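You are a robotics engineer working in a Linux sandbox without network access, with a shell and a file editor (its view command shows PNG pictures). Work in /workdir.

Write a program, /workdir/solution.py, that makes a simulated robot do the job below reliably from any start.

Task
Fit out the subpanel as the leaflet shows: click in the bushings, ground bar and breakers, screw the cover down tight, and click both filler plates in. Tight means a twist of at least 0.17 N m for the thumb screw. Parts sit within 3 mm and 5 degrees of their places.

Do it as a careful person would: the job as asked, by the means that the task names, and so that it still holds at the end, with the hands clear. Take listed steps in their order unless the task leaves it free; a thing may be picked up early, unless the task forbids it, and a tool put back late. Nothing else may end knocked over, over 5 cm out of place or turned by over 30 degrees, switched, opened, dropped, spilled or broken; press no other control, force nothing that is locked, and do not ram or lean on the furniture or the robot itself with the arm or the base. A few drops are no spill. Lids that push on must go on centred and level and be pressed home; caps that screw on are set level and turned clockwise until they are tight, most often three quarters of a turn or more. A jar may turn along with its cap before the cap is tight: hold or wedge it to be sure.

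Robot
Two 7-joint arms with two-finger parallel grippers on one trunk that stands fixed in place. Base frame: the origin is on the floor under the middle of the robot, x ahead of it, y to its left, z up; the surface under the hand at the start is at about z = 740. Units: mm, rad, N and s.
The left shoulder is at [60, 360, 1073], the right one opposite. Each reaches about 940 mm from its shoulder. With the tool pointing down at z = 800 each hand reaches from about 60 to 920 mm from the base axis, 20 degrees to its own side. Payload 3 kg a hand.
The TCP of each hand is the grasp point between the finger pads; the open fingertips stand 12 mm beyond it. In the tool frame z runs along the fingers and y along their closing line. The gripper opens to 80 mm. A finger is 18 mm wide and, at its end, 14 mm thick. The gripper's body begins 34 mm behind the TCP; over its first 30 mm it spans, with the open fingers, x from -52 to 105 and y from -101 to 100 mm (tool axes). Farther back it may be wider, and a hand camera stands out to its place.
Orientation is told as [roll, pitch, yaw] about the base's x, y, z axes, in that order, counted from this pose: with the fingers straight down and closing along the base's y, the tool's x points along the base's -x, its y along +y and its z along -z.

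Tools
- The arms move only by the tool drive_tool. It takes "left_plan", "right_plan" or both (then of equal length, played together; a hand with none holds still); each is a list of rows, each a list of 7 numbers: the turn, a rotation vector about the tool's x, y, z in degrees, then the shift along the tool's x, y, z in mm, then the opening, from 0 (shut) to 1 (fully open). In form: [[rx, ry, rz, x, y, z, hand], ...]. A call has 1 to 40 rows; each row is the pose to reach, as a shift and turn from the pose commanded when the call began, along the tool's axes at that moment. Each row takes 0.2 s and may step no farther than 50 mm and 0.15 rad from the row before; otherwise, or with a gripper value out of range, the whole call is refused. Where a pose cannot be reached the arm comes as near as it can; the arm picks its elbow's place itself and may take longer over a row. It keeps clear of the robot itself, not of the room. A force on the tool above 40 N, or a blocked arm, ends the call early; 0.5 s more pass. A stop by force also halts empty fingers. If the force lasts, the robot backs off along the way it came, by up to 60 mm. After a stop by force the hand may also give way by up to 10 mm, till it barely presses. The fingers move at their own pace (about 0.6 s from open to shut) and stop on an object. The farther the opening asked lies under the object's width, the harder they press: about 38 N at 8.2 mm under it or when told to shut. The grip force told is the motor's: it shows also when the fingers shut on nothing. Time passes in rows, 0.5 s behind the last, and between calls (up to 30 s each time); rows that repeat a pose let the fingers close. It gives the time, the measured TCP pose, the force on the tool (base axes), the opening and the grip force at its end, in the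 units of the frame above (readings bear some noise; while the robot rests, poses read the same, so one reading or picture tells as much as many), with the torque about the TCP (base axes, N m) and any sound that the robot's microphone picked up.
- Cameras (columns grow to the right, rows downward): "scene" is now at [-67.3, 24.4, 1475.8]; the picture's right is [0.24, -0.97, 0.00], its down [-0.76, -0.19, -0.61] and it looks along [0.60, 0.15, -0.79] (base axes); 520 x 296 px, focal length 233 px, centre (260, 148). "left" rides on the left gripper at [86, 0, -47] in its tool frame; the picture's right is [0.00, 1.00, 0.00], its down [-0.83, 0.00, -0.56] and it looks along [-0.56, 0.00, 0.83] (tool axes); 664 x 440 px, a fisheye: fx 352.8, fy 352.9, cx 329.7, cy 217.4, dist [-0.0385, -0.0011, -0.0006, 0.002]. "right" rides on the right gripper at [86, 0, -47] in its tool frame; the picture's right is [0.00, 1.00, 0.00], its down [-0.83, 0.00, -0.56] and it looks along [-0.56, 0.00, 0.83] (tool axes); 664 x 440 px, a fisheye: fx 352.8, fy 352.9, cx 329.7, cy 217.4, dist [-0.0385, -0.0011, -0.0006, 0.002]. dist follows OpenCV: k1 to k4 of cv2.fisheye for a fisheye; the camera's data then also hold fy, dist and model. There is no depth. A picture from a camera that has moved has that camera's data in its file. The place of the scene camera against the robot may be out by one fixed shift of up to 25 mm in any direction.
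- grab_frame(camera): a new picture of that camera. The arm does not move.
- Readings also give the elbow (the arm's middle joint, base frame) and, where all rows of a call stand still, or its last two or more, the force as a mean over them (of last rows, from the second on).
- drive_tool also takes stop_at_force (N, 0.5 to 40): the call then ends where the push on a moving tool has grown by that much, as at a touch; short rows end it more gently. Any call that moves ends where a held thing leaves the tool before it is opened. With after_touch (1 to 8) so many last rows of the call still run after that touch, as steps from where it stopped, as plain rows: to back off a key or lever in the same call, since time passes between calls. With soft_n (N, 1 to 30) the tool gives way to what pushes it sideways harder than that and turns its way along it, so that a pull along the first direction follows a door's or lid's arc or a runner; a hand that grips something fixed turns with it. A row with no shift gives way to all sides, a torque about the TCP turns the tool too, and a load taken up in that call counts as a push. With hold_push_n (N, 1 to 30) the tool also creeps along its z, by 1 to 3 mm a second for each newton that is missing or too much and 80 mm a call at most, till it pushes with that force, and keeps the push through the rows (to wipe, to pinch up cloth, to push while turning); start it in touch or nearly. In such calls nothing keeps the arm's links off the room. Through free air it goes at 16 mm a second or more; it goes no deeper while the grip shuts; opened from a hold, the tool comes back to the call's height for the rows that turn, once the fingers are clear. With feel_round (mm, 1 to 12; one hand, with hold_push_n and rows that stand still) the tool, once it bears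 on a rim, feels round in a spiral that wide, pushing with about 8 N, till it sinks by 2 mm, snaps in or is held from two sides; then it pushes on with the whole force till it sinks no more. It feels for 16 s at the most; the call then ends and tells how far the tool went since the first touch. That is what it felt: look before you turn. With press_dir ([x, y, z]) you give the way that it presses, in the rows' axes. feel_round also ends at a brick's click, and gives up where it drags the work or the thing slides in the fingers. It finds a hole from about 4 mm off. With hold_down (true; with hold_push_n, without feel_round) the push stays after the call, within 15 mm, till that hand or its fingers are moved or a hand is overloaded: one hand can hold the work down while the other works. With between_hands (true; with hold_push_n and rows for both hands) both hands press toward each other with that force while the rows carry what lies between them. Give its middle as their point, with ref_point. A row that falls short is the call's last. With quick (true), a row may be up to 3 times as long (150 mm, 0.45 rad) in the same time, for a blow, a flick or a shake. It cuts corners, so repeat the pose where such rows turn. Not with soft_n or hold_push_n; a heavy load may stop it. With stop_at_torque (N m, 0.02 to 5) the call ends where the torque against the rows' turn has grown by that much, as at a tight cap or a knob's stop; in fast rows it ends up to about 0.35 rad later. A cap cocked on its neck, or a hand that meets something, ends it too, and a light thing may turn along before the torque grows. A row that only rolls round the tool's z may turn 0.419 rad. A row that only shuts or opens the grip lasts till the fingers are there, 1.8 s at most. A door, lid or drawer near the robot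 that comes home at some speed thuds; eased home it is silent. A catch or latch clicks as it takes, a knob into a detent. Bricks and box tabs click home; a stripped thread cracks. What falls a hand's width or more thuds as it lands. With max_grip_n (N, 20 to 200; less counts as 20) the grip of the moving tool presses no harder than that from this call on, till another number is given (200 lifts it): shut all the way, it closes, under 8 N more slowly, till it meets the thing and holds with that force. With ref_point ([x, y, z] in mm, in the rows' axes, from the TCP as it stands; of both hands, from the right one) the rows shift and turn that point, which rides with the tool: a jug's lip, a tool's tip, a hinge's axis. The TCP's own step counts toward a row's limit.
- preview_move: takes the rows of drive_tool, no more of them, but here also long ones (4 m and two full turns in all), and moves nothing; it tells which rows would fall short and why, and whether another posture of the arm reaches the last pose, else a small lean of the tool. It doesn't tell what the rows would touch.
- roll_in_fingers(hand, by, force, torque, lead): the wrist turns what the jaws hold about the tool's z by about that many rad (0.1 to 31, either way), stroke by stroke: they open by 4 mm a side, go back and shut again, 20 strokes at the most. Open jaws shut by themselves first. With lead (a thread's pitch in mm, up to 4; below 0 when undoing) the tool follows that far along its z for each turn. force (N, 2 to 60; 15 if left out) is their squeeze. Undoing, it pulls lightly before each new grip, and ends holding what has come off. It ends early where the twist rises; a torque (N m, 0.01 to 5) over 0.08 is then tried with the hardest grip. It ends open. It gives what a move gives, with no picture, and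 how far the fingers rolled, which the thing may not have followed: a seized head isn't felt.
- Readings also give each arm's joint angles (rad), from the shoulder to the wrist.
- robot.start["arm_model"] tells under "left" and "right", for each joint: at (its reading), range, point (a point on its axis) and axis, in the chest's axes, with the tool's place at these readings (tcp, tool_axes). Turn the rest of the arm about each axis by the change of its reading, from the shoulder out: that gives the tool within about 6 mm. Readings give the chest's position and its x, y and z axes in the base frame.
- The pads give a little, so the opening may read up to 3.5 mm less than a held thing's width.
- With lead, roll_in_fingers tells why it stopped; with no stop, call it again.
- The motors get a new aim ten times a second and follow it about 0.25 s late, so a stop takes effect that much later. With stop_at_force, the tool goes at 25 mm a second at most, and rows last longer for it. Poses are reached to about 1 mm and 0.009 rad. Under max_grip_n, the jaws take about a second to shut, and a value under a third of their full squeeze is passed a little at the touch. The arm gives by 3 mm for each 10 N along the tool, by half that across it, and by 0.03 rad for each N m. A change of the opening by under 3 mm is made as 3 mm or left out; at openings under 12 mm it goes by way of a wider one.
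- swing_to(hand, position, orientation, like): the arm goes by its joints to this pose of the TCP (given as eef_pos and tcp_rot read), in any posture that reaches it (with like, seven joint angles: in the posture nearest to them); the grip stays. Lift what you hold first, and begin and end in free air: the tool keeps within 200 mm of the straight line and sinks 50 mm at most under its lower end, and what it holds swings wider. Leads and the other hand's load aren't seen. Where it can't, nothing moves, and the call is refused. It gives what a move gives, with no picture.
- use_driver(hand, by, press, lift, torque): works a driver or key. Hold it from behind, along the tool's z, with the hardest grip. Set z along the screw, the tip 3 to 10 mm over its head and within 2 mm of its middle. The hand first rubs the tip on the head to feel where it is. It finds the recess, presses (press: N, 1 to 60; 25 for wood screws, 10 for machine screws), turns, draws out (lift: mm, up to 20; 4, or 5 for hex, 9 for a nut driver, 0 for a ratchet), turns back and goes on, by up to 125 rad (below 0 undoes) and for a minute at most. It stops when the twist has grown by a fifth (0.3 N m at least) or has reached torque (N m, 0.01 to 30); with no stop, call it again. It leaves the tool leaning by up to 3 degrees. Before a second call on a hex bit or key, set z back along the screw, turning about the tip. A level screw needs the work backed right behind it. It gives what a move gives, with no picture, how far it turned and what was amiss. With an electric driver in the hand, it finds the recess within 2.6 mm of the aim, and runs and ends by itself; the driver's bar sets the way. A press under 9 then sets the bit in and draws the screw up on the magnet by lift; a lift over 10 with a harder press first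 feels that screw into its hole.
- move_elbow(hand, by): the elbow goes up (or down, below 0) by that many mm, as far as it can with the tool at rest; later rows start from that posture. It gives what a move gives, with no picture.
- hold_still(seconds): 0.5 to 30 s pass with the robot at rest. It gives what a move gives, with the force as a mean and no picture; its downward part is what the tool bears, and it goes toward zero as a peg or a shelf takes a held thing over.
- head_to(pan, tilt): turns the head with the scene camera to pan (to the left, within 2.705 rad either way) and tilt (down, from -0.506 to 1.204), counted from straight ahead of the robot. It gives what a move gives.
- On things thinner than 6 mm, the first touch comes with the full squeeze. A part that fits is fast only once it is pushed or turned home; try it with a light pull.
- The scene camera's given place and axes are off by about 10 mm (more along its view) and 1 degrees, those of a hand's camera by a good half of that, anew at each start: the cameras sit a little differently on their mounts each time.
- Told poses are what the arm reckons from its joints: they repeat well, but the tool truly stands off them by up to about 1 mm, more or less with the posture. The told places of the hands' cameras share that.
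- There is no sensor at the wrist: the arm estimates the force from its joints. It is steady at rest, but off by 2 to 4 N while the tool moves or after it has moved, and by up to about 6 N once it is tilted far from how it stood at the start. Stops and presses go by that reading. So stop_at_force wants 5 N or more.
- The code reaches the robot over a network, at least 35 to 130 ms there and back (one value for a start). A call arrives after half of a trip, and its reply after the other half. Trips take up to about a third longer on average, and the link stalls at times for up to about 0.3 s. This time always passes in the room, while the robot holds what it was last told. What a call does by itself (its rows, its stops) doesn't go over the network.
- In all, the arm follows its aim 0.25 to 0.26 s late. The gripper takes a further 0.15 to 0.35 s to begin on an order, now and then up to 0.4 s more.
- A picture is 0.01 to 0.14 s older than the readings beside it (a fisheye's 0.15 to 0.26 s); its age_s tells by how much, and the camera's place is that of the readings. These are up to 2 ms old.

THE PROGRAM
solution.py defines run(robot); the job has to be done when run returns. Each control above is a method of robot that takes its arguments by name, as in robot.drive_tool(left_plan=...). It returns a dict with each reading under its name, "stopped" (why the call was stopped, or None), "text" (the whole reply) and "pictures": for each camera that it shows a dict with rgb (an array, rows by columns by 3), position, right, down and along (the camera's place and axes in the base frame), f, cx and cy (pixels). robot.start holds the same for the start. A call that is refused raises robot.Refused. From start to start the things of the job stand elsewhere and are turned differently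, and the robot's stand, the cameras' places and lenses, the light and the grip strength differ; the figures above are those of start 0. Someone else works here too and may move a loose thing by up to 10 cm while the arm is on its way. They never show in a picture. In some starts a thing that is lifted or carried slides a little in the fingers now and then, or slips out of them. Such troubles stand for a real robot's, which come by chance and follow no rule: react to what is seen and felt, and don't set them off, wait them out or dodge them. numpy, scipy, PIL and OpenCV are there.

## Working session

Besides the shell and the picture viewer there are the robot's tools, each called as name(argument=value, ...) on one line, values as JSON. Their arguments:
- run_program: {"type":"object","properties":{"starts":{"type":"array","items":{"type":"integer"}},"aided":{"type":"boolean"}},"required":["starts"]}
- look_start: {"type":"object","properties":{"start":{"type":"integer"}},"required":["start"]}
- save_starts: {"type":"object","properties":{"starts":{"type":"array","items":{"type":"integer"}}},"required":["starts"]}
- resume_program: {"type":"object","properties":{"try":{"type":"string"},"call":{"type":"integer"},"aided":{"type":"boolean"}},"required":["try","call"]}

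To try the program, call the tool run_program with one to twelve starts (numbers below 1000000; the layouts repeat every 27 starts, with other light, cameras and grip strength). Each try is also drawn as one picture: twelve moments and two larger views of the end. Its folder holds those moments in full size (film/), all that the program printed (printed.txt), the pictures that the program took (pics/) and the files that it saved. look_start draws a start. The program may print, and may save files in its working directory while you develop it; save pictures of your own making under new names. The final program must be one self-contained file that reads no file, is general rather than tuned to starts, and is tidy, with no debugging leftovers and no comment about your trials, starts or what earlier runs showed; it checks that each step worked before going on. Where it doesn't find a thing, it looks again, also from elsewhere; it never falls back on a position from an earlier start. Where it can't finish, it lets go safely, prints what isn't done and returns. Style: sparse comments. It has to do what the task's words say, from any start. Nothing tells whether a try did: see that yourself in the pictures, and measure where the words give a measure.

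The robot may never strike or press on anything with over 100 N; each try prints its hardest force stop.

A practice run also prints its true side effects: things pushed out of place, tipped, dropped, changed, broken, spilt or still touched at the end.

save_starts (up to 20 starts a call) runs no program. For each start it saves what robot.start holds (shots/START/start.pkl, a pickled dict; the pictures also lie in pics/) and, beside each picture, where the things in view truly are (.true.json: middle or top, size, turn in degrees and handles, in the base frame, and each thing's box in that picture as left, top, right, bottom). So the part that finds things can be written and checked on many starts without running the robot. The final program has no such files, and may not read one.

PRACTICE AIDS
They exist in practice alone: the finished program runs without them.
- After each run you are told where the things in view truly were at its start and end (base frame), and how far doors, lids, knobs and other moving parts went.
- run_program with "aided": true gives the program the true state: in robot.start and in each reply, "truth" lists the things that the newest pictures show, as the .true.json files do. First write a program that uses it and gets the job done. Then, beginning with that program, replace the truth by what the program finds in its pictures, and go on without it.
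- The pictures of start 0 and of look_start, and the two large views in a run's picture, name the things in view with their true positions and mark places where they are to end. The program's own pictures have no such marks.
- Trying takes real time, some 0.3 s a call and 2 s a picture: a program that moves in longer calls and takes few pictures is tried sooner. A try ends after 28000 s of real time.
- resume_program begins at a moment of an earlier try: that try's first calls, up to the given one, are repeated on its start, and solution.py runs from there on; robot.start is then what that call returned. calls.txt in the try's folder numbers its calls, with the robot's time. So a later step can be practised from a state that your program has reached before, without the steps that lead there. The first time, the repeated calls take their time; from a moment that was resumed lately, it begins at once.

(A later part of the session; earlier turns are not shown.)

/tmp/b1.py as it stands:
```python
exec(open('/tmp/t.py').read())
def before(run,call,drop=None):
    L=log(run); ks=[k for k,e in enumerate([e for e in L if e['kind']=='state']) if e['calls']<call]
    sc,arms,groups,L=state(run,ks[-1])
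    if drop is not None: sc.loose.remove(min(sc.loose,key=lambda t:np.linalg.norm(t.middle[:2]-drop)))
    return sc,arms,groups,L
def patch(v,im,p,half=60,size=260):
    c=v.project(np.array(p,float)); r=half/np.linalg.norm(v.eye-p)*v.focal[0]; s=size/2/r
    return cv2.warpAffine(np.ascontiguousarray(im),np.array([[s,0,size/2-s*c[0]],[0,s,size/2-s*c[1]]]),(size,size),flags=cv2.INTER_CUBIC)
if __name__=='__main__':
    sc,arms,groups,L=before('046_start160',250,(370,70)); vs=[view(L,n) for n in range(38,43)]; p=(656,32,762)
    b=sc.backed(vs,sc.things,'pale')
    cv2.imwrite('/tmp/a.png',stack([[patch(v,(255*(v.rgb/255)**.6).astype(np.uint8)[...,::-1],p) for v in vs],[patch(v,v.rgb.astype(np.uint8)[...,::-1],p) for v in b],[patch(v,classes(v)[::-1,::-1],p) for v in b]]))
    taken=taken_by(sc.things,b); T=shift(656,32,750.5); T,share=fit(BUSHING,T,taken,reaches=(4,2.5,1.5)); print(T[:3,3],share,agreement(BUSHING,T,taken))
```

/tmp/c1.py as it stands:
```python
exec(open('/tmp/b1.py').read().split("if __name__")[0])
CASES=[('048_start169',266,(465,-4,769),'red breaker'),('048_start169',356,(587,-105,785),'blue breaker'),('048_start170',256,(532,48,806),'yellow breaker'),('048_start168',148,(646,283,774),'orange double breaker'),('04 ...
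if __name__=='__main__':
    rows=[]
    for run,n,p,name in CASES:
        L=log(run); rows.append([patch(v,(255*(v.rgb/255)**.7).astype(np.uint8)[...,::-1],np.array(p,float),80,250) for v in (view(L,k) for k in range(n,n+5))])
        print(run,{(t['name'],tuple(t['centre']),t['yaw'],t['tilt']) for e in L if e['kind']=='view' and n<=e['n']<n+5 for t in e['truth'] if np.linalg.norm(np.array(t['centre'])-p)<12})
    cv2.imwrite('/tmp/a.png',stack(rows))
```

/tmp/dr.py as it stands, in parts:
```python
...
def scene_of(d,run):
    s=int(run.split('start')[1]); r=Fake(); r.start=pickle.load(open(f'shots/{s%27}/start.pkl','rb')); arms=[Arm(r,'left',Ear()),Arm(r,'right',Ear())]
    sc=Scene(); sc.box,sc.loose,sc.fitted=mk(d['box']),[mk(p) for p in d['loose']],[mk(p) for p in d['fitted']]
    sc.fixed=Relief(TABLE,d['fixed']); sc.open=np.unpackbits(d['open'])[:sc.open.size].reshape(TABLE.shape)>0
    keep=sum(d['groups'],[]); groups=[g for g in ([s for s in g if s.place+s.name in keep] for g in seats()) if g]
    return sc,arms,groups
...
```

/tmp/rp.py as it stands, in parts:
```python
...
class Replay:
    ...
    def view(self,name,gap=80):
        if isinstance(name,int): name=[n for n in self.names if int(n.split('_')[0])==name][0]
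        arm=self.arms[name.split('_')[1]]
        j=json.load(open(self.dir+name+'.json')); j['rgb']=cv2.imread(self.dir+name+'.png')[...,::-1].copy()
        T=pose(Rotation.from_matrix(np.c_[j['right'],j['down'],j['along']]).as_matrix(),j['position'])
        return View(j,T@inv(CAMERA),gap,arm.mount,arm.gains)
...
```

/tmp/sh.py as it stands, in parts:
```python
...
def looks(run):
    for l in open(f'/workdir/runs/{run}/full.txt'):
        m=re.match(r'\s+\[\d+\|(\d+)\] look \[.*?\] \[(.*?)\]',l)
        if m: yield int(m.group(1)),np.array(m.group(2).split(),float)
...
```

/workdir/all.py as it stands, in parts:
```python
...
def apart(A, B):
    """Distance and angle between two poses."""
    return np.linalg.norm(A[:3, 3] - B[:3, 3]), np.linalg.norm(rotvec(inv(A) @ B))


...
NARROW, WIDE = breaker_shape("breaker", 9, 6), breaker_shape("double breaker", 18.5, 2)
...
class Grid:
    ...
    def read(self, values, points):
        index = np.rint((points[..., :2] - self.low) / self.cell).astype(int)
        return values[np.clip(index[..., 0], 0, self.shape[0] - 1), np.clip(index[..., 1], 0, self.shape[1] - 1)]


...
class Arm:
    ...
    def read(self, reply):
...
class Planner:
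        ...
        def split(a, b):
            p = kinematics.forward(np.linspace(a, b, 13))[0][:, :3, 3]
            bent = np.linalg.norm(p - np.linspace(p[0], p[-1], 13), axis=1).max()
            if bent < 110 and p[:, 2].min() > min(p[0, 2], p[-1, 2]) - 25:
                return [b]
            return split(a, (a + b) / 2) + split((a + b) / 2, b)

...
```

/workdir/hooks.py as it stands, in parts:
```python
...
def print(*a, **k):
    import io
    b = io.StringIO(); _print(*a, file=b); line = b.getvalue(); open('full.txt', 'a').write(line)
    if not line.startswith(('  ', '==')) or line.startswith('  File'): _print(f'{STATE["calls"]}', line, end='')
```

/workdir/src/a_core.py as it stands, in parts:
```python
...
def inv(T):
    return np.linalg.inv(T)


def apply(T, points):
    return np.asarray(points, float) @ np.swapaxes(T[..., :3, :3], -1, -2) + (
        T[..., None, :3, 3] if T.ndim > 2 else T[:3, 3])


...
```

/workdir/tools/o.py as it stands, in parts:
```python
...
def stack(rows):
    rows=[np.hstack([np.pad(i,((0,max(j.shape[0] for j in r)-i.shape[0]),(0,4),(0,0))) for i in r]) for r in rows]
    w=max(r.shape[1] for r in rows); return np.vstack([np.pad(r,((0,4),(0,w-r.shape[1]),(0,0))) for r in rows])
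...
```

View /tmp/a.png

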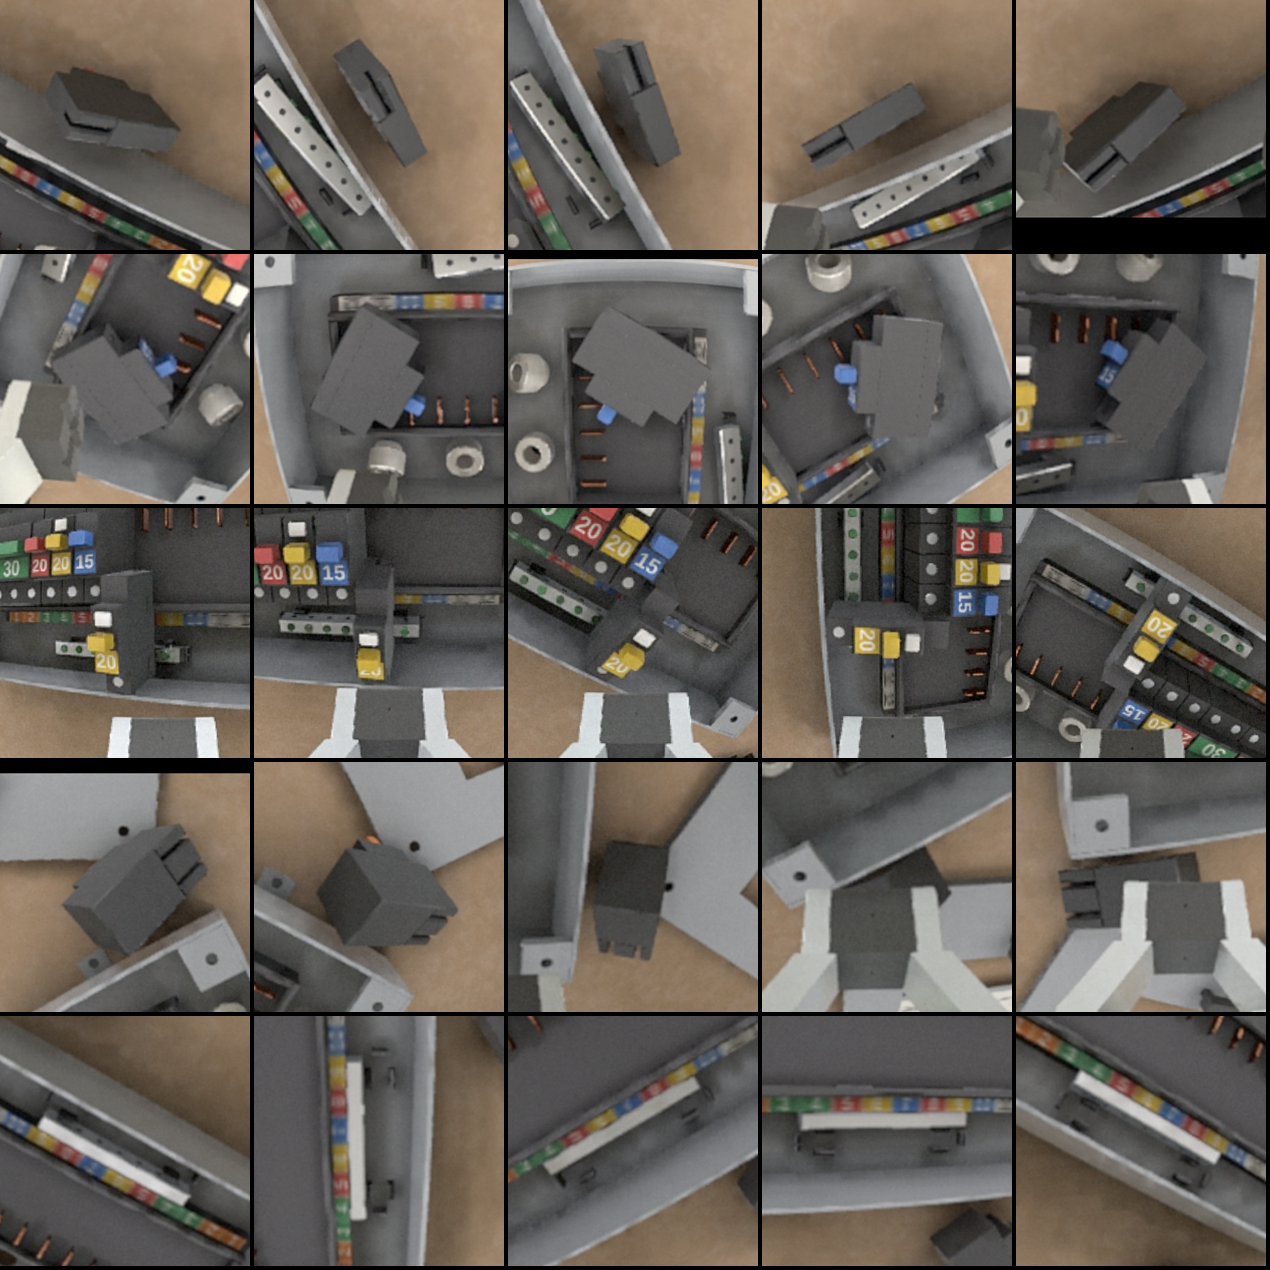

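```bash
cd /workdir; export OMP_NUM_THREADS=1; sed -n 393,702p src/f_plan.py; cat /tmp/t.py
```

```text
    def rests_for(self, hold, width, upright):
        """The ways of resting in which a hand with this hold can set the thing down, each with a cost."""
        shape, found = self.thing.shape, []
        for k, rest in enumerate(shape.rests[:1] if upright else shape.rests):
            for T in rest @ (shape.alike if shape.symmetry > 1 and abs(rest[2, 2]) < 0.9 else shape.alike[:1]):
                T = shape.settled(T, 0)
                tool = T @ inv(hold)
                if abs(tool[2, 1]) < 0.2 and tool[2, 2] < -0.1:
                    body, tips = (apply(tool, points)[:, 2].min()
                                  for points in (HAND_CORNERS, finger_points(round(width))))
                    if body > 4 and tips > -0.5:
                        unsteady = k == 0 and shape is SCREW or k > 2
                        found.append((awkwardness(tool) + 4 / body + (k > 0) + 3 * unsteady,
                                      raised(T, max(0, 2 - tips))))
        return sorted(found, key=lambda rest: rest[0])

    def room(self):
        """How far each place on the table is from anything."""
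        taken = (self.reliefs[0].on(TABLE).heights > 0) | ~self.scene.open
        taken[:35] = True
        return ndimage.distance_transform_edt(~taken) * TABLE.cell

    def spots(self):
        """Free places on the table, with a cost that favours room and nearness to both arms."""
        places = Grid((250, -560), (700, 620), 30).points(TABLE_Z).reshape(-1, 3)
        room = TABLE.read(self.room, places) - self.thing.shape.radius
        cost = (np.linalg.norm(places[:, :2] - (390, self.scene.box.T[1, 3] / 2), axis=1) / 250
                + np.clip(70 - room, 0, 70) / 30)
        return places[room > 12], cost[room > 12]

    def to_table(self, arm, hold, width, upright=False, wanted=None, away=None):
        """A way to set the held thing down, in a pose that is wanted, or away from a place."""
        places, costs = self.spots
        if away is not None:
            distance = np.linalg.norm(places[:, :2] - away[:2], axis=1)
            costs = 0.5 * costs + 10 * (distance < 190) + (np.abs(places[:, 1] - self.scene.box.T[1, 3] / 2) < 150)
        yaws = np.array([turn(Z, a * DEG) for a in range(0, 360, 15)])
        for _, rest in self.rests_for(hold, width, upright)[:2]:
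            k, j = np.divmod(np.arange(len(places) * len(yaws)), len(yaws))
            poses = (yaws @ rest @ inv(hold))[j]
            poses[:, :3, 3] += places[k]
            cost, tries = costs[k] + RANDOM.random(len(k)) * 0.4, 0
            for some in in_chunks(np.argsort(cost), 250, 3000):
                total = cost[some] + self.crowding(raised(poses[some], 0.8), width + PLAY + 6) * 2
                some, total = some[np.isfinite(total)], total[np.isfinite(total)]
                postures, strain = self.reach(arm, poses[some])
                for n in np.argsort(total + strain)[:min(np.isfinite(strain).sum(), 6)]:
                    T, tries = poses[some[n]], tries + 1
                    if not wanted or wanted(T @ hold):
                        return Stop(arm, T, raised(T, HOVER), postures[n], total[n] + strain[n],
                                    hold, width, width + PLAY + 3)
                if tries > 15:
                    break

    def nearest_place(self, arm):
        """A way to set the held thing down as it hangs, as near as there is room."""
        load = apply(arm.hold, self.thing.shape.skin)
        lowest = min(apply(arm.T, points)[:, 2].min() - spare
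                     for points, spare in ((load, 0), (finger_points(round(arm.gap)), 2.5), (HAND_CORNERS, 6)))
        ways = Grid((-400, -500), (400, 500), 20).points(TABLE_Z - lowest).reshape(-1, 3)
        closed, opening = Relief(TABLE, 99 * grow(~self.scene.open, 10)), min(arm.gap + PLAY + 6, 80)
        room = TABLE.read(self.room, ways + apply(arm.T, load).mean(0)) - self.thing.shape.radius
        for some in in_chunks(np.argsort(np.linalg.norm(ways, axis=1) + 3 * np.clip(25 - room, 0, 60)), 60, len(ways)):
            poses = np.array([shift(way) @ arm.T for way in ways[some]])
            under = apply(poses, load) * (1, 1, 0) + TABLE_Z * Z
            poses = poses[(self.reliefs[2].clearance(under) > -1) & (closed.clearance(under) > -1)
                          & (under[..., 0].min(1) > 230)]
            poses = poses[np.isfinite(self.crowding(poses, opening))]
            for T, q, cost in zip(poses, *self.reach(arm, poses)):
                if np.isfinite(cost):
                    beneath = np.linalg.norm((T - arm.T)[:2, 3]) < 1
                    return Stop(arm, T, arm.T if beneath else raised(T, HOVER), q, cost, arm.hold, arm.width, opening)

    def above(self, poses, rolling=False):
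        """The best arm and way of bringing a tool to one of these poses, or None."""
        stops = [Stop(arm, T, raised(T, HOVER), q, cost + 0.3 * np.abs(q - arm.q).sum() + rolling * abs(q[6] + 0.8))
                 for arm in self.arms for T, q, cost in zip(poses, *self.reach(arm, poses)) if np.isfinite(cost)]
        return min(stops, key=lambda stop: stop.cost, default=None)

    def takes(self, hold, width):
        """Grasps by which the other hand can take the thing over, each with a cost."""
        shape, giver, found = self.thing.shape, inv(hold), []
        for (T, w), S in itertools.product(TAKING[shape], shape.alike[::max(1, shape.symmetry // 12)]):
            if (S @ T)[:3, 2] @ giver[:3, 2] > 0.35:
                continue
            spare = np.inf
            for back, opened in ((0, False), (0, True), (12, True), (30, True), (60, True)):
                off, more = shift(0, 0, -back), opened * (PLAY + 3)
                spare = min(spare, hands_apart(giver, round(width), S @ T @ off, round(w + more)))
                if spare > 0 and opened:
                    spare = min(spare, hands_apart(giver @ off, round(width + more), S @ T, round(w)))
                if spare <= 0:
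                    break
            if spare > 0:
                found.append((2 / (1 + spare) + 0.02 * abs(T[0, 3]), S @ T, w))
        return sorted(found, key=lambda take: take[0])

    def to_hand(self, arm, hold, width):
        """Where both hands meet to pass the thing over: the giver's stop and the taker's."""
        other = next(a for a in self.arms if a is not arm)
        for _, take, taken_width in self.takes(hold, width)[:4]:
            poses = np.tile(np.eye(4), (6000, 1, 1))
            poses[:, :3, :3] = Rotation.random(len(poses), rng=RANDOM).as_matrix()
            poses = poses @ shift(-self.thing.shape.middle)
            poses[:, :3, 3] += RANDOM.uniform((380, -100, 930), (520, 100, 1000), (len(poses), 3))
            tools = poses @ inv(hold), poses @ take
            cost = -sum(T[:, :3, 2] @ unit((0.25, -0.7 * a.sign, -0.65)) for T, a in zip(tools, (arm, other)))
            for some in in_chunks(np.argsort(cost), 150, 900):
                back = [T[some] @ shift(0, 0, -110) for T in tools]
                (q, strain), (other_q, other_strain) = (
                    self.reach(a, T[some], B) for a, T, B in zip((arm, other), tools, back))
                total = cost[some] + strain + other_strain
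                for n in np.argsort(total)[:np.isfinite(total).sum()]:
                    give, grab = (T[some[n]] for T in tools)
                    there = [a.kinematics.refine(T[None], p[n:n + 1])[0]
                             for a, T, p in ((arm, give, q), (other, grab, other_q))]
                    room = min(self.wide.clearance(apply(T, HAND_POINTS)) for T in (give, grab))
                    if room > 50 and min(arms_apart(arm, there[0], other, there[1])[0],
                                         arms_apart(other, there[1], arm, there[0])[0]) > 10:
                        return (Stop(arm, give, back[0][n], there[0][0], total[n], hold, width, width + PLAY + 3),
                                Stop(other, grab, back[1][n], other_q[n], total[n], inv(take), taken_width,
                                     taken_width + PLAY + 3))

    def turning(self, picks):
        """The picks after which the thing can be stood upright, the best first."""
        rated = [(pick.cost + rests[0][0], k)
                 for k, pick in enumerate(picks[:400] if self.thing.shape is not SCREW else ())
                 for rests in [self.rests_for(pick.hold, pick.width, True)] if rests]
        return [picks[k] for _, k in sorted(rated)]

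    def passing(self, picks):
        """The picks after which the other hand can take the thing over, the best first."""
        if self.thing.shape in (NARROW, WIDE) and abs(self.thing.T[2, 1]) < 0.7 and self.thing.T[2, 2] > -0.7:
            return []
        rated = []
        for k, pick in enumerate(picks[:120]):
            rated += [(pick.cost + take[0], k) for take in self.takes(pick.hold, pick.width)[:1]]
            if len(rated) >= 8:
                break
        return [picks[k] for _, k in sorted(rated)]

    def onward(self, arm, hold, width, seats, passed=False):
        """What to do next with the held thing, as one stop or as the two stops of a pass."""
        def promising(T):
            picks = self.picks(T)
            return (any(pick.T[2, 2] > -0.95 for pick in self.turning(picks)[:3]) or self.passing(picks)
                    or self.direct(T, seats))

        pick = Stop(arm, None, None, None, 0, hold, width)
        return (self.to_seat(arm, hold, width, seats)
                or self.turning([pick]) and self.to_table(arm, hold, width, True, lambda T: self.direct(T, seats))
                or not passed and self.passing([pick]) and self.to_hand(arm, hold, width)
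                or self.to_table(arm, hold, width, wanted=promising) or self.to_table(arm, hold, width))

    def first_pick(self, seats):
        """The pick that takes the thing farthest on its way into a seat, or None."""
        picks = self.picks(self.thing.T)
        for pick in self.turning(picks)[:4]:
            if self.to_table(pick.arm, pick.hold, pick.width, True, lambda T: self.direct(T, seats)):
                return pick
        for pick in self.passing(picks)[:3]:
            if self.to_hand(pick.arm, pick.hold, pick.width):
                return pick
        return self.moving(picks)

    def moving(self, picks):
        """The best of the picks for just putting the thing elsewhere."""
        rated = [(pick.cost + rests[0][0], k) for k, pick in enumerate(picks[:100])
                 for rests in [self.rests_for(pick.hold, pick.width, False)] if rests]
        return next((picks[k] for _, k in sorted(rated)[:5]
                     if self.to_table(picks[k].arm, picks[k].hold, picks[k].width)), None)

    # ------------------------------------------------------------ pushing

    def remoteness(self, places):
        return np.min([np.abs(places - flat(arm.kinematics.points[0])) for arm in self.arms], axis=0)

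    def handy_places(self):
        """A sample of the places and turns near the thing's own from which a hand could take it."""
        thing, count = self.thing, 60000
        poses, index, _ = self.grips(thing.T)
        widths, own = grasps(thing.shape)[1][index], self.own_relief(thing.T)
        fine = [k for k in RANDOM.permutation(len(poses))[:1500] if own.clearance(apply(poses[k], HAND_CORNERS)) > 5
                and own.clearance(apply(poses[k], finger_points(round(widths[k] + PLAY)))) > 0.2]
        k = RANDOM.choice(fine, count) if fine else np.zeros(0, int)
        places = flat(thing.middle) + RANDOM.uniform(-170, 170, (len(k), 2)) @ (1, 1j)
        spins = np.exp(2j * np.pi * RANDOM.random(len(k)))
        moves = planar(places, spins) @ shift(*-thing.middle[:2], 0)
        poses = moves @ poses[k]
        between = np.linspace(flat(thing.middle), places, 12).T
        good = self.scene.fixed.clearance(
            np.dstack([between.real, between.imag, np.full(between.shape, TABLE_Z)])[:, 2:]) > -1
        good[good] = self.reliefs[1].under(shift(0, 0, TABLE_Z) @ np.diag([1, 1, 0, 1]) @ moves[good] @ thing.T,
                                           thing.shape.skin[::4]) > -1
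        good &= np.any([arm.kinematics.may_reach(poses) for arm in self.arms], axis=0)
        for width in np.unique(widths):
            some = np.flatnonzero(good & (widths[k] == width))
            good[some] = np.isfinite(self.crowding(poses[some], width + PLAY))
        good = np.flatnonzero(good)
        good = good[np.argsort(np.abs(places[good] - flat(thing.middle)))][:1500]
        good = good[np.any([np.isfinite(self.reach(arm, poses[good])[1]) for arm in self.arms], axis=0)]
        return places[good], spins[good]

    def strokes(self, own, gap, height, count=400):
        """Random tool poses that have a fingertip right beside a relief, with the ways to push it from there."""
        field, tips = Field(own.grid, own.heights > height), finger_points(gap)[finger_points(gap)[:, 2] > 11]
        beside = RANDOM.choice(own.grid.points(0)[(field.distance > 3) & (field.distance < 26)], 15000)
        angles = RANDOM.normal(0, (10, 20, 360), (len(beside), 3))
        drawn, kept = np.c_[beside[:, :2], angles], np.zeros((0, 5))

        def poses_of(rows):
            poses = np.tile(np.eye(4), (len(rows), 1, 1))
            poses[:, :3, :3] = Rotation.from_euler("xyz", rows[:, 2:], degrees=True).as_matrix() @ DOWN
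            points = apply(poses, tips)
            poses[:, :3, 3] = (np.insert(rows[:, :2], 2, TABLE_Z + height, axis=1)
                               - points[range(len(rows)), points[..., 2].argmin(1)])
            return poses, *field.deepest(flat(apply(poses, tips)))[:2]

        for _ in range(3):
            poses, distance, _ = poses_of(drawn)
            good = ((distance > 2.5) & (distance < 9)
                    & np.any([arm.kinematics.may_reach(poses) for arm in self.arms], axis=0))
            good[good] = np.isfinite(self.crowding(poses[good], gap, own))
            kept = np.vstack([kept, drawn[good]])
            if not 0 < len(kept) < count:
                break
            drawn = RANDOM.choice(kept, 4000) + RANDOM.normal(0, (8, 8, 4, 5, 8), (4000, 5))
        if not len(kept):
            return np.zeros((0, 4, 4)), np.zeros(0)
        poses, _, normal = poses_of(RANDOM.choice(kept, count))
        return poses, -normal * np.exp(1j * RANDOM.uniform(-1.2, 1.2, count))

    def best_stroke(self, options):
        """The first of the strokes, each a cost, two tool poses and an opening, that an arm can make."""
        for some in in_chunks(sorted(options, key=lambda option: option[0]), 150, 1500):
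            costs, starts, ends, gaps = (np.array(column) for column in zip(*some))
            found = []
            for arm in self.arms:
                q, strain = self.reach(arm, starts)
                there, fine = arm.kinematics.refine(ends, q)
                total = np.where(fine & (self.arm_room(arm, there) > 5), costs + strain, np.inf)
                k = total.argmin()
                found.append(Stop(arm, starts[k], raised(starts[k], HOVER), q[k], total[k],
                                  opening=gaps[k], end=ends[k]))
            best = min(found, key=lambda stop: stop.cost)
            if np.isfinite(best.cost):
                return best

    def push(self):
        """A stroke of the fingertips that brings the thing nearer to where a hand can take it, or None."""
        thing, centre = self.thing, flat(self.thing.middle)
        places, spins = self.handy_places()
        if len(places) < 12:
            return None

        def where(place, spin):
            spin = (0.8 * thing.shape.radius * spin ** thing.shape.symmetry / thing.shape.symmetry
                    * (not thing.shape.round))
            return np.stack([place.real, place.imag, spin.real, spin.imag], axis=-1)

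        handy = KDTree(where(places, spins))
        now = handy.query(where(centre, np.complex128(1)), 10)[0].mean()
        own = Relief(Grid(thing.middle - thing.shape.radius - 30,
                          thing.middle + thing.shape.radius + 30, 1)).with_things([thing])
        walls = Field(FINE, self.scene.fixed.on(FINE).with_things([self.scene.box]).heights > 0)
        rest = Field(FINE, Relief(FINE).with_things([t for t in self.others if t in self.scene.loose]).heights > 0)
        options = []
        for gap, height in itertools.product((0, 24, 80), (3, 10.5) if thing.shape is not SCREW else (3,)):
            if height > own.heights.max() - 5:
                continue
            slide = Slide(own, height, walls, centre)
            least = min(2, rest.deepest(slide.outline[None] + centre)[0][0] - 1)
            poses, ways = self.strokes(own, gap, height)
            tips = apply(poses, finger_points(gap)[finger_points(gap)[:, 2] > -12])
            tips = np.where(tips[..., 2] < TABLE_Z + own.heights.max(), flat(tips), 0)
            going = np.ones(len(poses), bool)
            models = [slide.follow(tips, ways, *model) for model in ((0.15, 0.6), (0.8, 1.0))]
            for length, outcomes in zip(range(8, 97, 8), zip(*models)):
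                ends = planar(ways * length, np.ones(len(ways))) @ poses
                going[going] = np.isfinite(self.crowding(ends[going], gap))
                for place, spin, free in outcomes:
                    going &= self.remoteness(place) < max(FAR, self.remoteness(centre) + 8)
                    going &= free & (rest.deepest(place[:, None] + spin[:, None] * slide.outline)[0] > least)
                cost = np.max([handy.query(where(place, spin), 10)[0].mean(1) for place, spin, _ in outcomes], axis=0)
                options += [(cost[k] / 3 + 0.005 * length + awkwardness(poses[k]), poses[k], ends[k], gap)
                            for k in np.flatnonzero(going & (cost < now - 3))]
        return self.best_stroke(options)

    def neighbours(self, within):
        """The loose things near the thing, the nearest first."""
        def distance(other):
            return other.depth(apply(self.thing.T, self.thing.shape.corners)).min()

        return sorted((t for t in self.scene.loose if t is not self.thing and distance(t) < within), key=distance)

    def blockers(self, works):
        """The loose things that have to go before something works with the thing."""
        def works_without(things):
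            return works(Planner(self.scene, self.arms, self.thing, things, self.banned, self.margin))

        near = self.neighbours(130)
        if not near or not works_without(near):
            return []
        for other in near[::-1]:
            if len(near) > 1 and works_without([t for t in near if t is not other]):
                near.remove(other)
        return near

exec(open('/tmp/p.py').read().split("if __name__")[0]); exec(open('/workdir/lg.py').read().split('\n',1)[1].split('if __name__')[0])
def state(t,k=-1):
    L=log(t); d=[e for e in L if e['kind']=='state'][k]; s=int(t.split('start')[1])
    r=Fake(); r.start=pickle.load(open(f'shots/{s%27}/start.pkl','rb')); arms=[Arm(r,'left',Ear()),Arm(r,'right',Ear())]
    sc=Scene(); sc.box,sc.loose,sc.fitted=mk(d['box']),[mk(p) for p in d['loose']],[mk(p) for p in d['fitted']]
    sc.fixed=Relief(TABLE,d['fixed']); sc.open=np.unpackbits(d['open'])[:sc.open.size].reshape(TABLE.shape)>0
    keep=sum(d['groups'],[]); groups=[g for g in ([s for s in g if s.place+s.name in keep] for g in seats()) if g]
    return sc,arms,groups,L
```

```bash
cd /workdir; export OMP_NUM_THREADS=1; cat > /tmp/c2.py <<'E'
exec(open('/tmp/c1.py').read().split("if __name__=='__main__':\n    rows")[0])
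rows=[]
for run,a,p in (('048_start169',361,(587,-105,785)),('048_start170',261,(532,48,806))):
    L=log(run); V={e['n']:e for e in L if e['kind']=='view'}; pairs=[]
    for n in range(a,a+22):
        m=min(range(1,36),key=lambda k:np.abs(V[k]['told']-V[n]['told']).max())
        if np.abs(V[m]['told']-V[n]['told']).max()<6: pairs.append((np.linalg.norm(V[n]['told'][:3,3]-p),n,m,apart(V[m]['told'],V[n]['told'])))
    pairs.sort(); print(pairs[:5]); r1,r2=[],[]
    for _,n,m,_ in pairs[:5]:
        v,u=view(L,n),view(L,m); p=np.array(p,float)
        A,B=(patch(w,w.rgb,p,90,250).astype(np.float32) for w in (v,u))
        r1.append((255*(A/255)**.7).astype(np.uint8)[...,::-1]); r2.append((128+250*(np.log(A+8)-np.log(B+8))).clip(0,255).astype(np.uint8)[...,::-1])
    rows+=[r1,r2]
cv2.imwrite('/tmp/a.png',stack(rows))
E
python /tmp/c2.py
```

```text
[(np.float64(285.64654273773147), 370, 24, (np.float64(0.7899998555605996), np.float64(0.005632068155863402))), (np.float64(350.97224614487425), 361, 8, (np.float64(0.6038346806540184), np.float64(0.006621581145848438))), (np.float64(363.42799191592144), 374, 28, (np.float64(0.8881539818233238), np.float64(0.006879092797625058))), (np.float64(383.85414472657163), 369, 23, (np.float64(0.6001315387815608), np.float64(0.005359097080276017))), (np.float64(417.4394718348682), 371, 25, (np.float64(0.5853372424843216), np.float64(0.003852488664797332)))]
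[(np.float64(271.9463100101834), 261, 8, (np.float64(0.8968931423506489), np.float64(0.005016721213694963))), (np.float64(305.04286980278687), 270, 24, (np.float64(1.065270349993062), np.float64(0.0029892386069238536))), (np.float64(356.78334736746933), 269, 23, (np.float64(1.0910686674082337), np.float64(0.0016422137259962644))), (np.float64(392.4123929940745), 265, 12, (np.float64(0.8680332206539938), np.float64(0.003152646371629792))), (np.float64(425.1504335471252), 262, 9, (np.float64(0.7346766376019477), np.float64(0.0025149115181987937)))]
```

View /tmp/a.png

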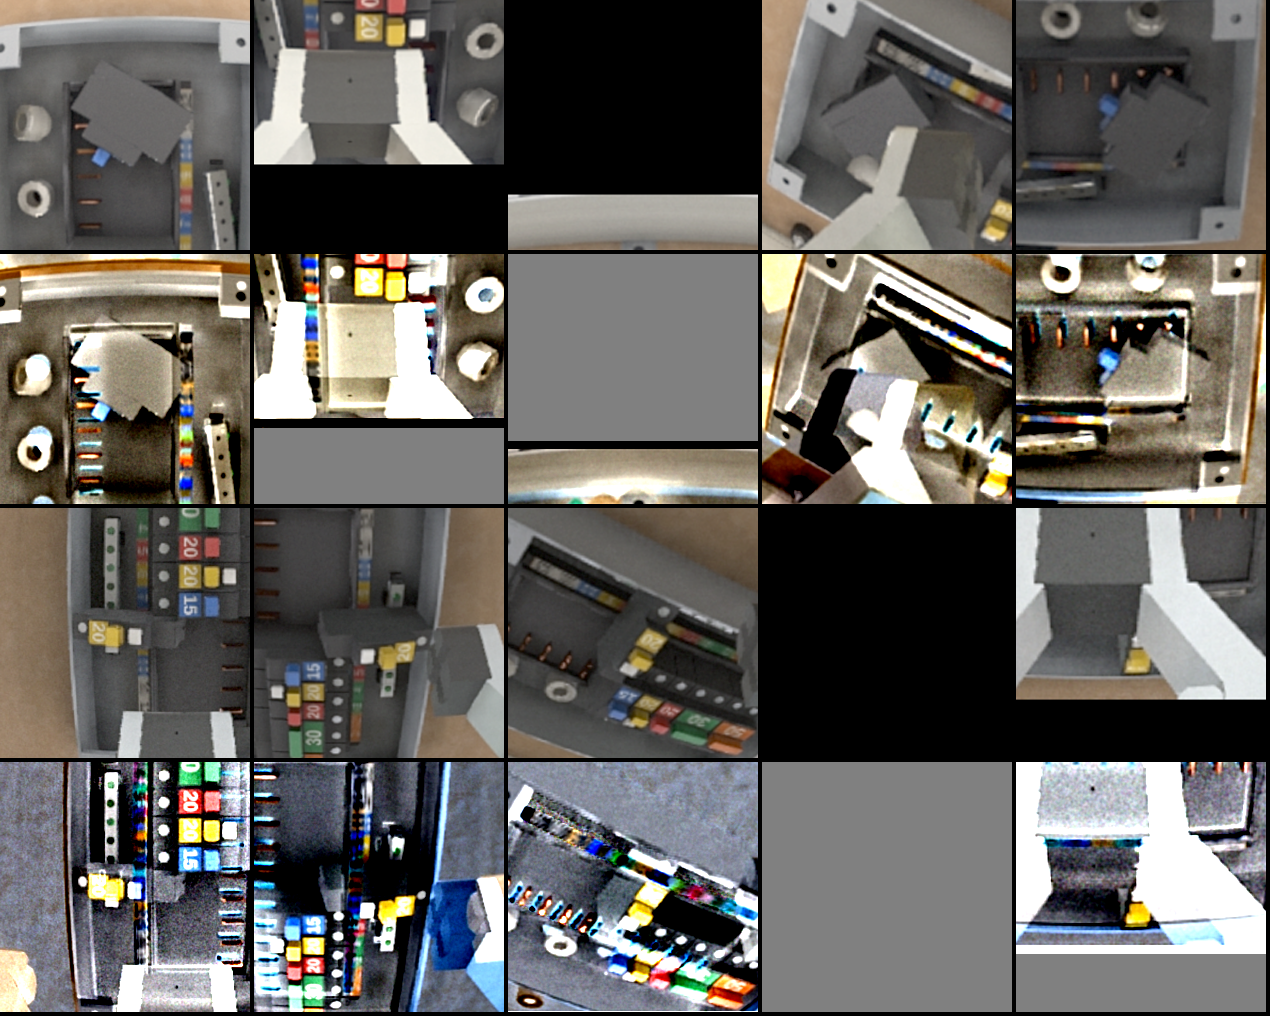

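```bash
cd /workdir; export OMP_NUM_THREADS=1; cat > /tmp/ib.py <<'E'
exec(open('/tmp/sh.py').read().split("def cases")[0])
COL={'fifty':'orange','thirty':'green','twenty':'red','ground':'yellow','fifteen':'blue'}
def cases(pattern='04[78]*'):
    for f in sorted(glob.glob(f'/workdir/runs/{pattern}/log.pkl')):
        run=f.split('/')[3]; L=log(run); seen=collections.Counter(); sc=None; lk=dict(looks(run))
        for i,e in enumerate(L):
            if e['kind'] in('state','drop'): d=e
            if e['kind']=='view' and e['n'] in lk:
                n,p=e['n'],lk[e['n']]; sc,arms,groups=scene_of(d,run)
                tr={tuple(t['centre']):t for u in L if u['kind']=='view' and n-5<u['n']<=n for t in u.get('truth',[]) if 'breaker' in t['name']}
                for t in tr.values():
                    c=np.array(t['centre'],float); b=apply(inv(sc.box.T),c)
                    if np.all(np.abs(b[:2])<(165,105)) and all(np.linalg.norm(u.middle-c)>5 for u in sc.fitted) and np.linalg.norm(p[:2]-c[:2])<130 and seen[tuple(c//8)]<3:
                        seen[tuple(c//8)]+=1; col=COL[t['name'].split()[0]]
                        yield run,L,n,p,sc,arms,groups,t,col,WIDE if col in('orange','green') else NARROW
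if __name__=='__main__':
    for run,L,n,p,sc,arms,groups,t,col,sh in cases(): print(run,n,col,t['centre'],t['yaw'],t['tilt'],apply(inv(sc.box.T),np.array(t['centre'],float)).round())
E
python /tmp/ib.py; sed -n 44,100p src/a_core.py
```

```text
047_start167 118 orange [590.0, 175.0, 800.0] -90.0 0 [-95.   0.  60.]
048_start169 360 blue [587.0, -105.0, 785.0] 180.0 89 [85. -4. 45.]
048_start169 387 blue [587.0, -105.0, 785.0] 180.0 89 [85. -4. 45.]
048_start169 434 blue [587.0, -105.0, 785.0] 180.0 89 [85. -4. 45.]
048_start170 260 yellow [532.0, 52.0, 806.0] -92.0 10 [ 28. -58.  66.]
def turn(axis, angle=1.0):
    return pose(Rotation.from_rotvec(np.asarray(axis, float) * angle).as_matrix())


def twist(v):
    return pose(Rotation.from_rotvec(v[:3]).as_matrix(), v[3:])


def about(point, T):
    return shift(point) @ T @ shift(-np.asarray(point))


def inv(T):
    return np.linalg.inv(T)


def apply(T, points):
    return np.asarray(points, float) @ np.swapaxes(T[..., :3, :3], -1, -2) + (
        T[..., None, :3, 3] if T.ndim > 2 else T[:3, 3])


def rotvec(T):
    return Rotation.from_matrix(T[..., :3, :3]).as_rotvec()


def apart(A, B):
    """Distance and angle between two poses."""
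    return np.linalg.norm(A[:3, 3] - B[:3, 3]), np.linalg.norm(rotvec(inv(A) @ B))


def close(A, B, distance, angle):
    return np.all(np.array(apart(A, B)) < (distance, angle))


def raised(T, height):
    return shift(0, 0, height) @ T


def flat(points):
    """Points in a plane as complex numbers."""
    return points[..., 0] + 1j * points[..., 1]


# ---------------------------------------------------------------- arm kinematics

class Kinematics:
    def __init__(self, model, chest):
        self.at = np.array(model["at"])
        self.low, self.high = np.array(model["range"]).T
        self.points = apply(chest, model["point"])
        self.axes = unit(np.array(model["axis"]) @ chest[:3, :3].T)
        self.tool = chest @ pose(Rotation.from_matrix(np.array(model["tool_axes"]).T).as_matrix(), model["tcp"])
        self.cross = np.cross(np.eye(3), self.axes[:, None])
        self.sense = np.sign(self.axes[0, 2])

    def forward(self, q):
        """Tool poses, joint points and joint axes for a batch of postures."""
```

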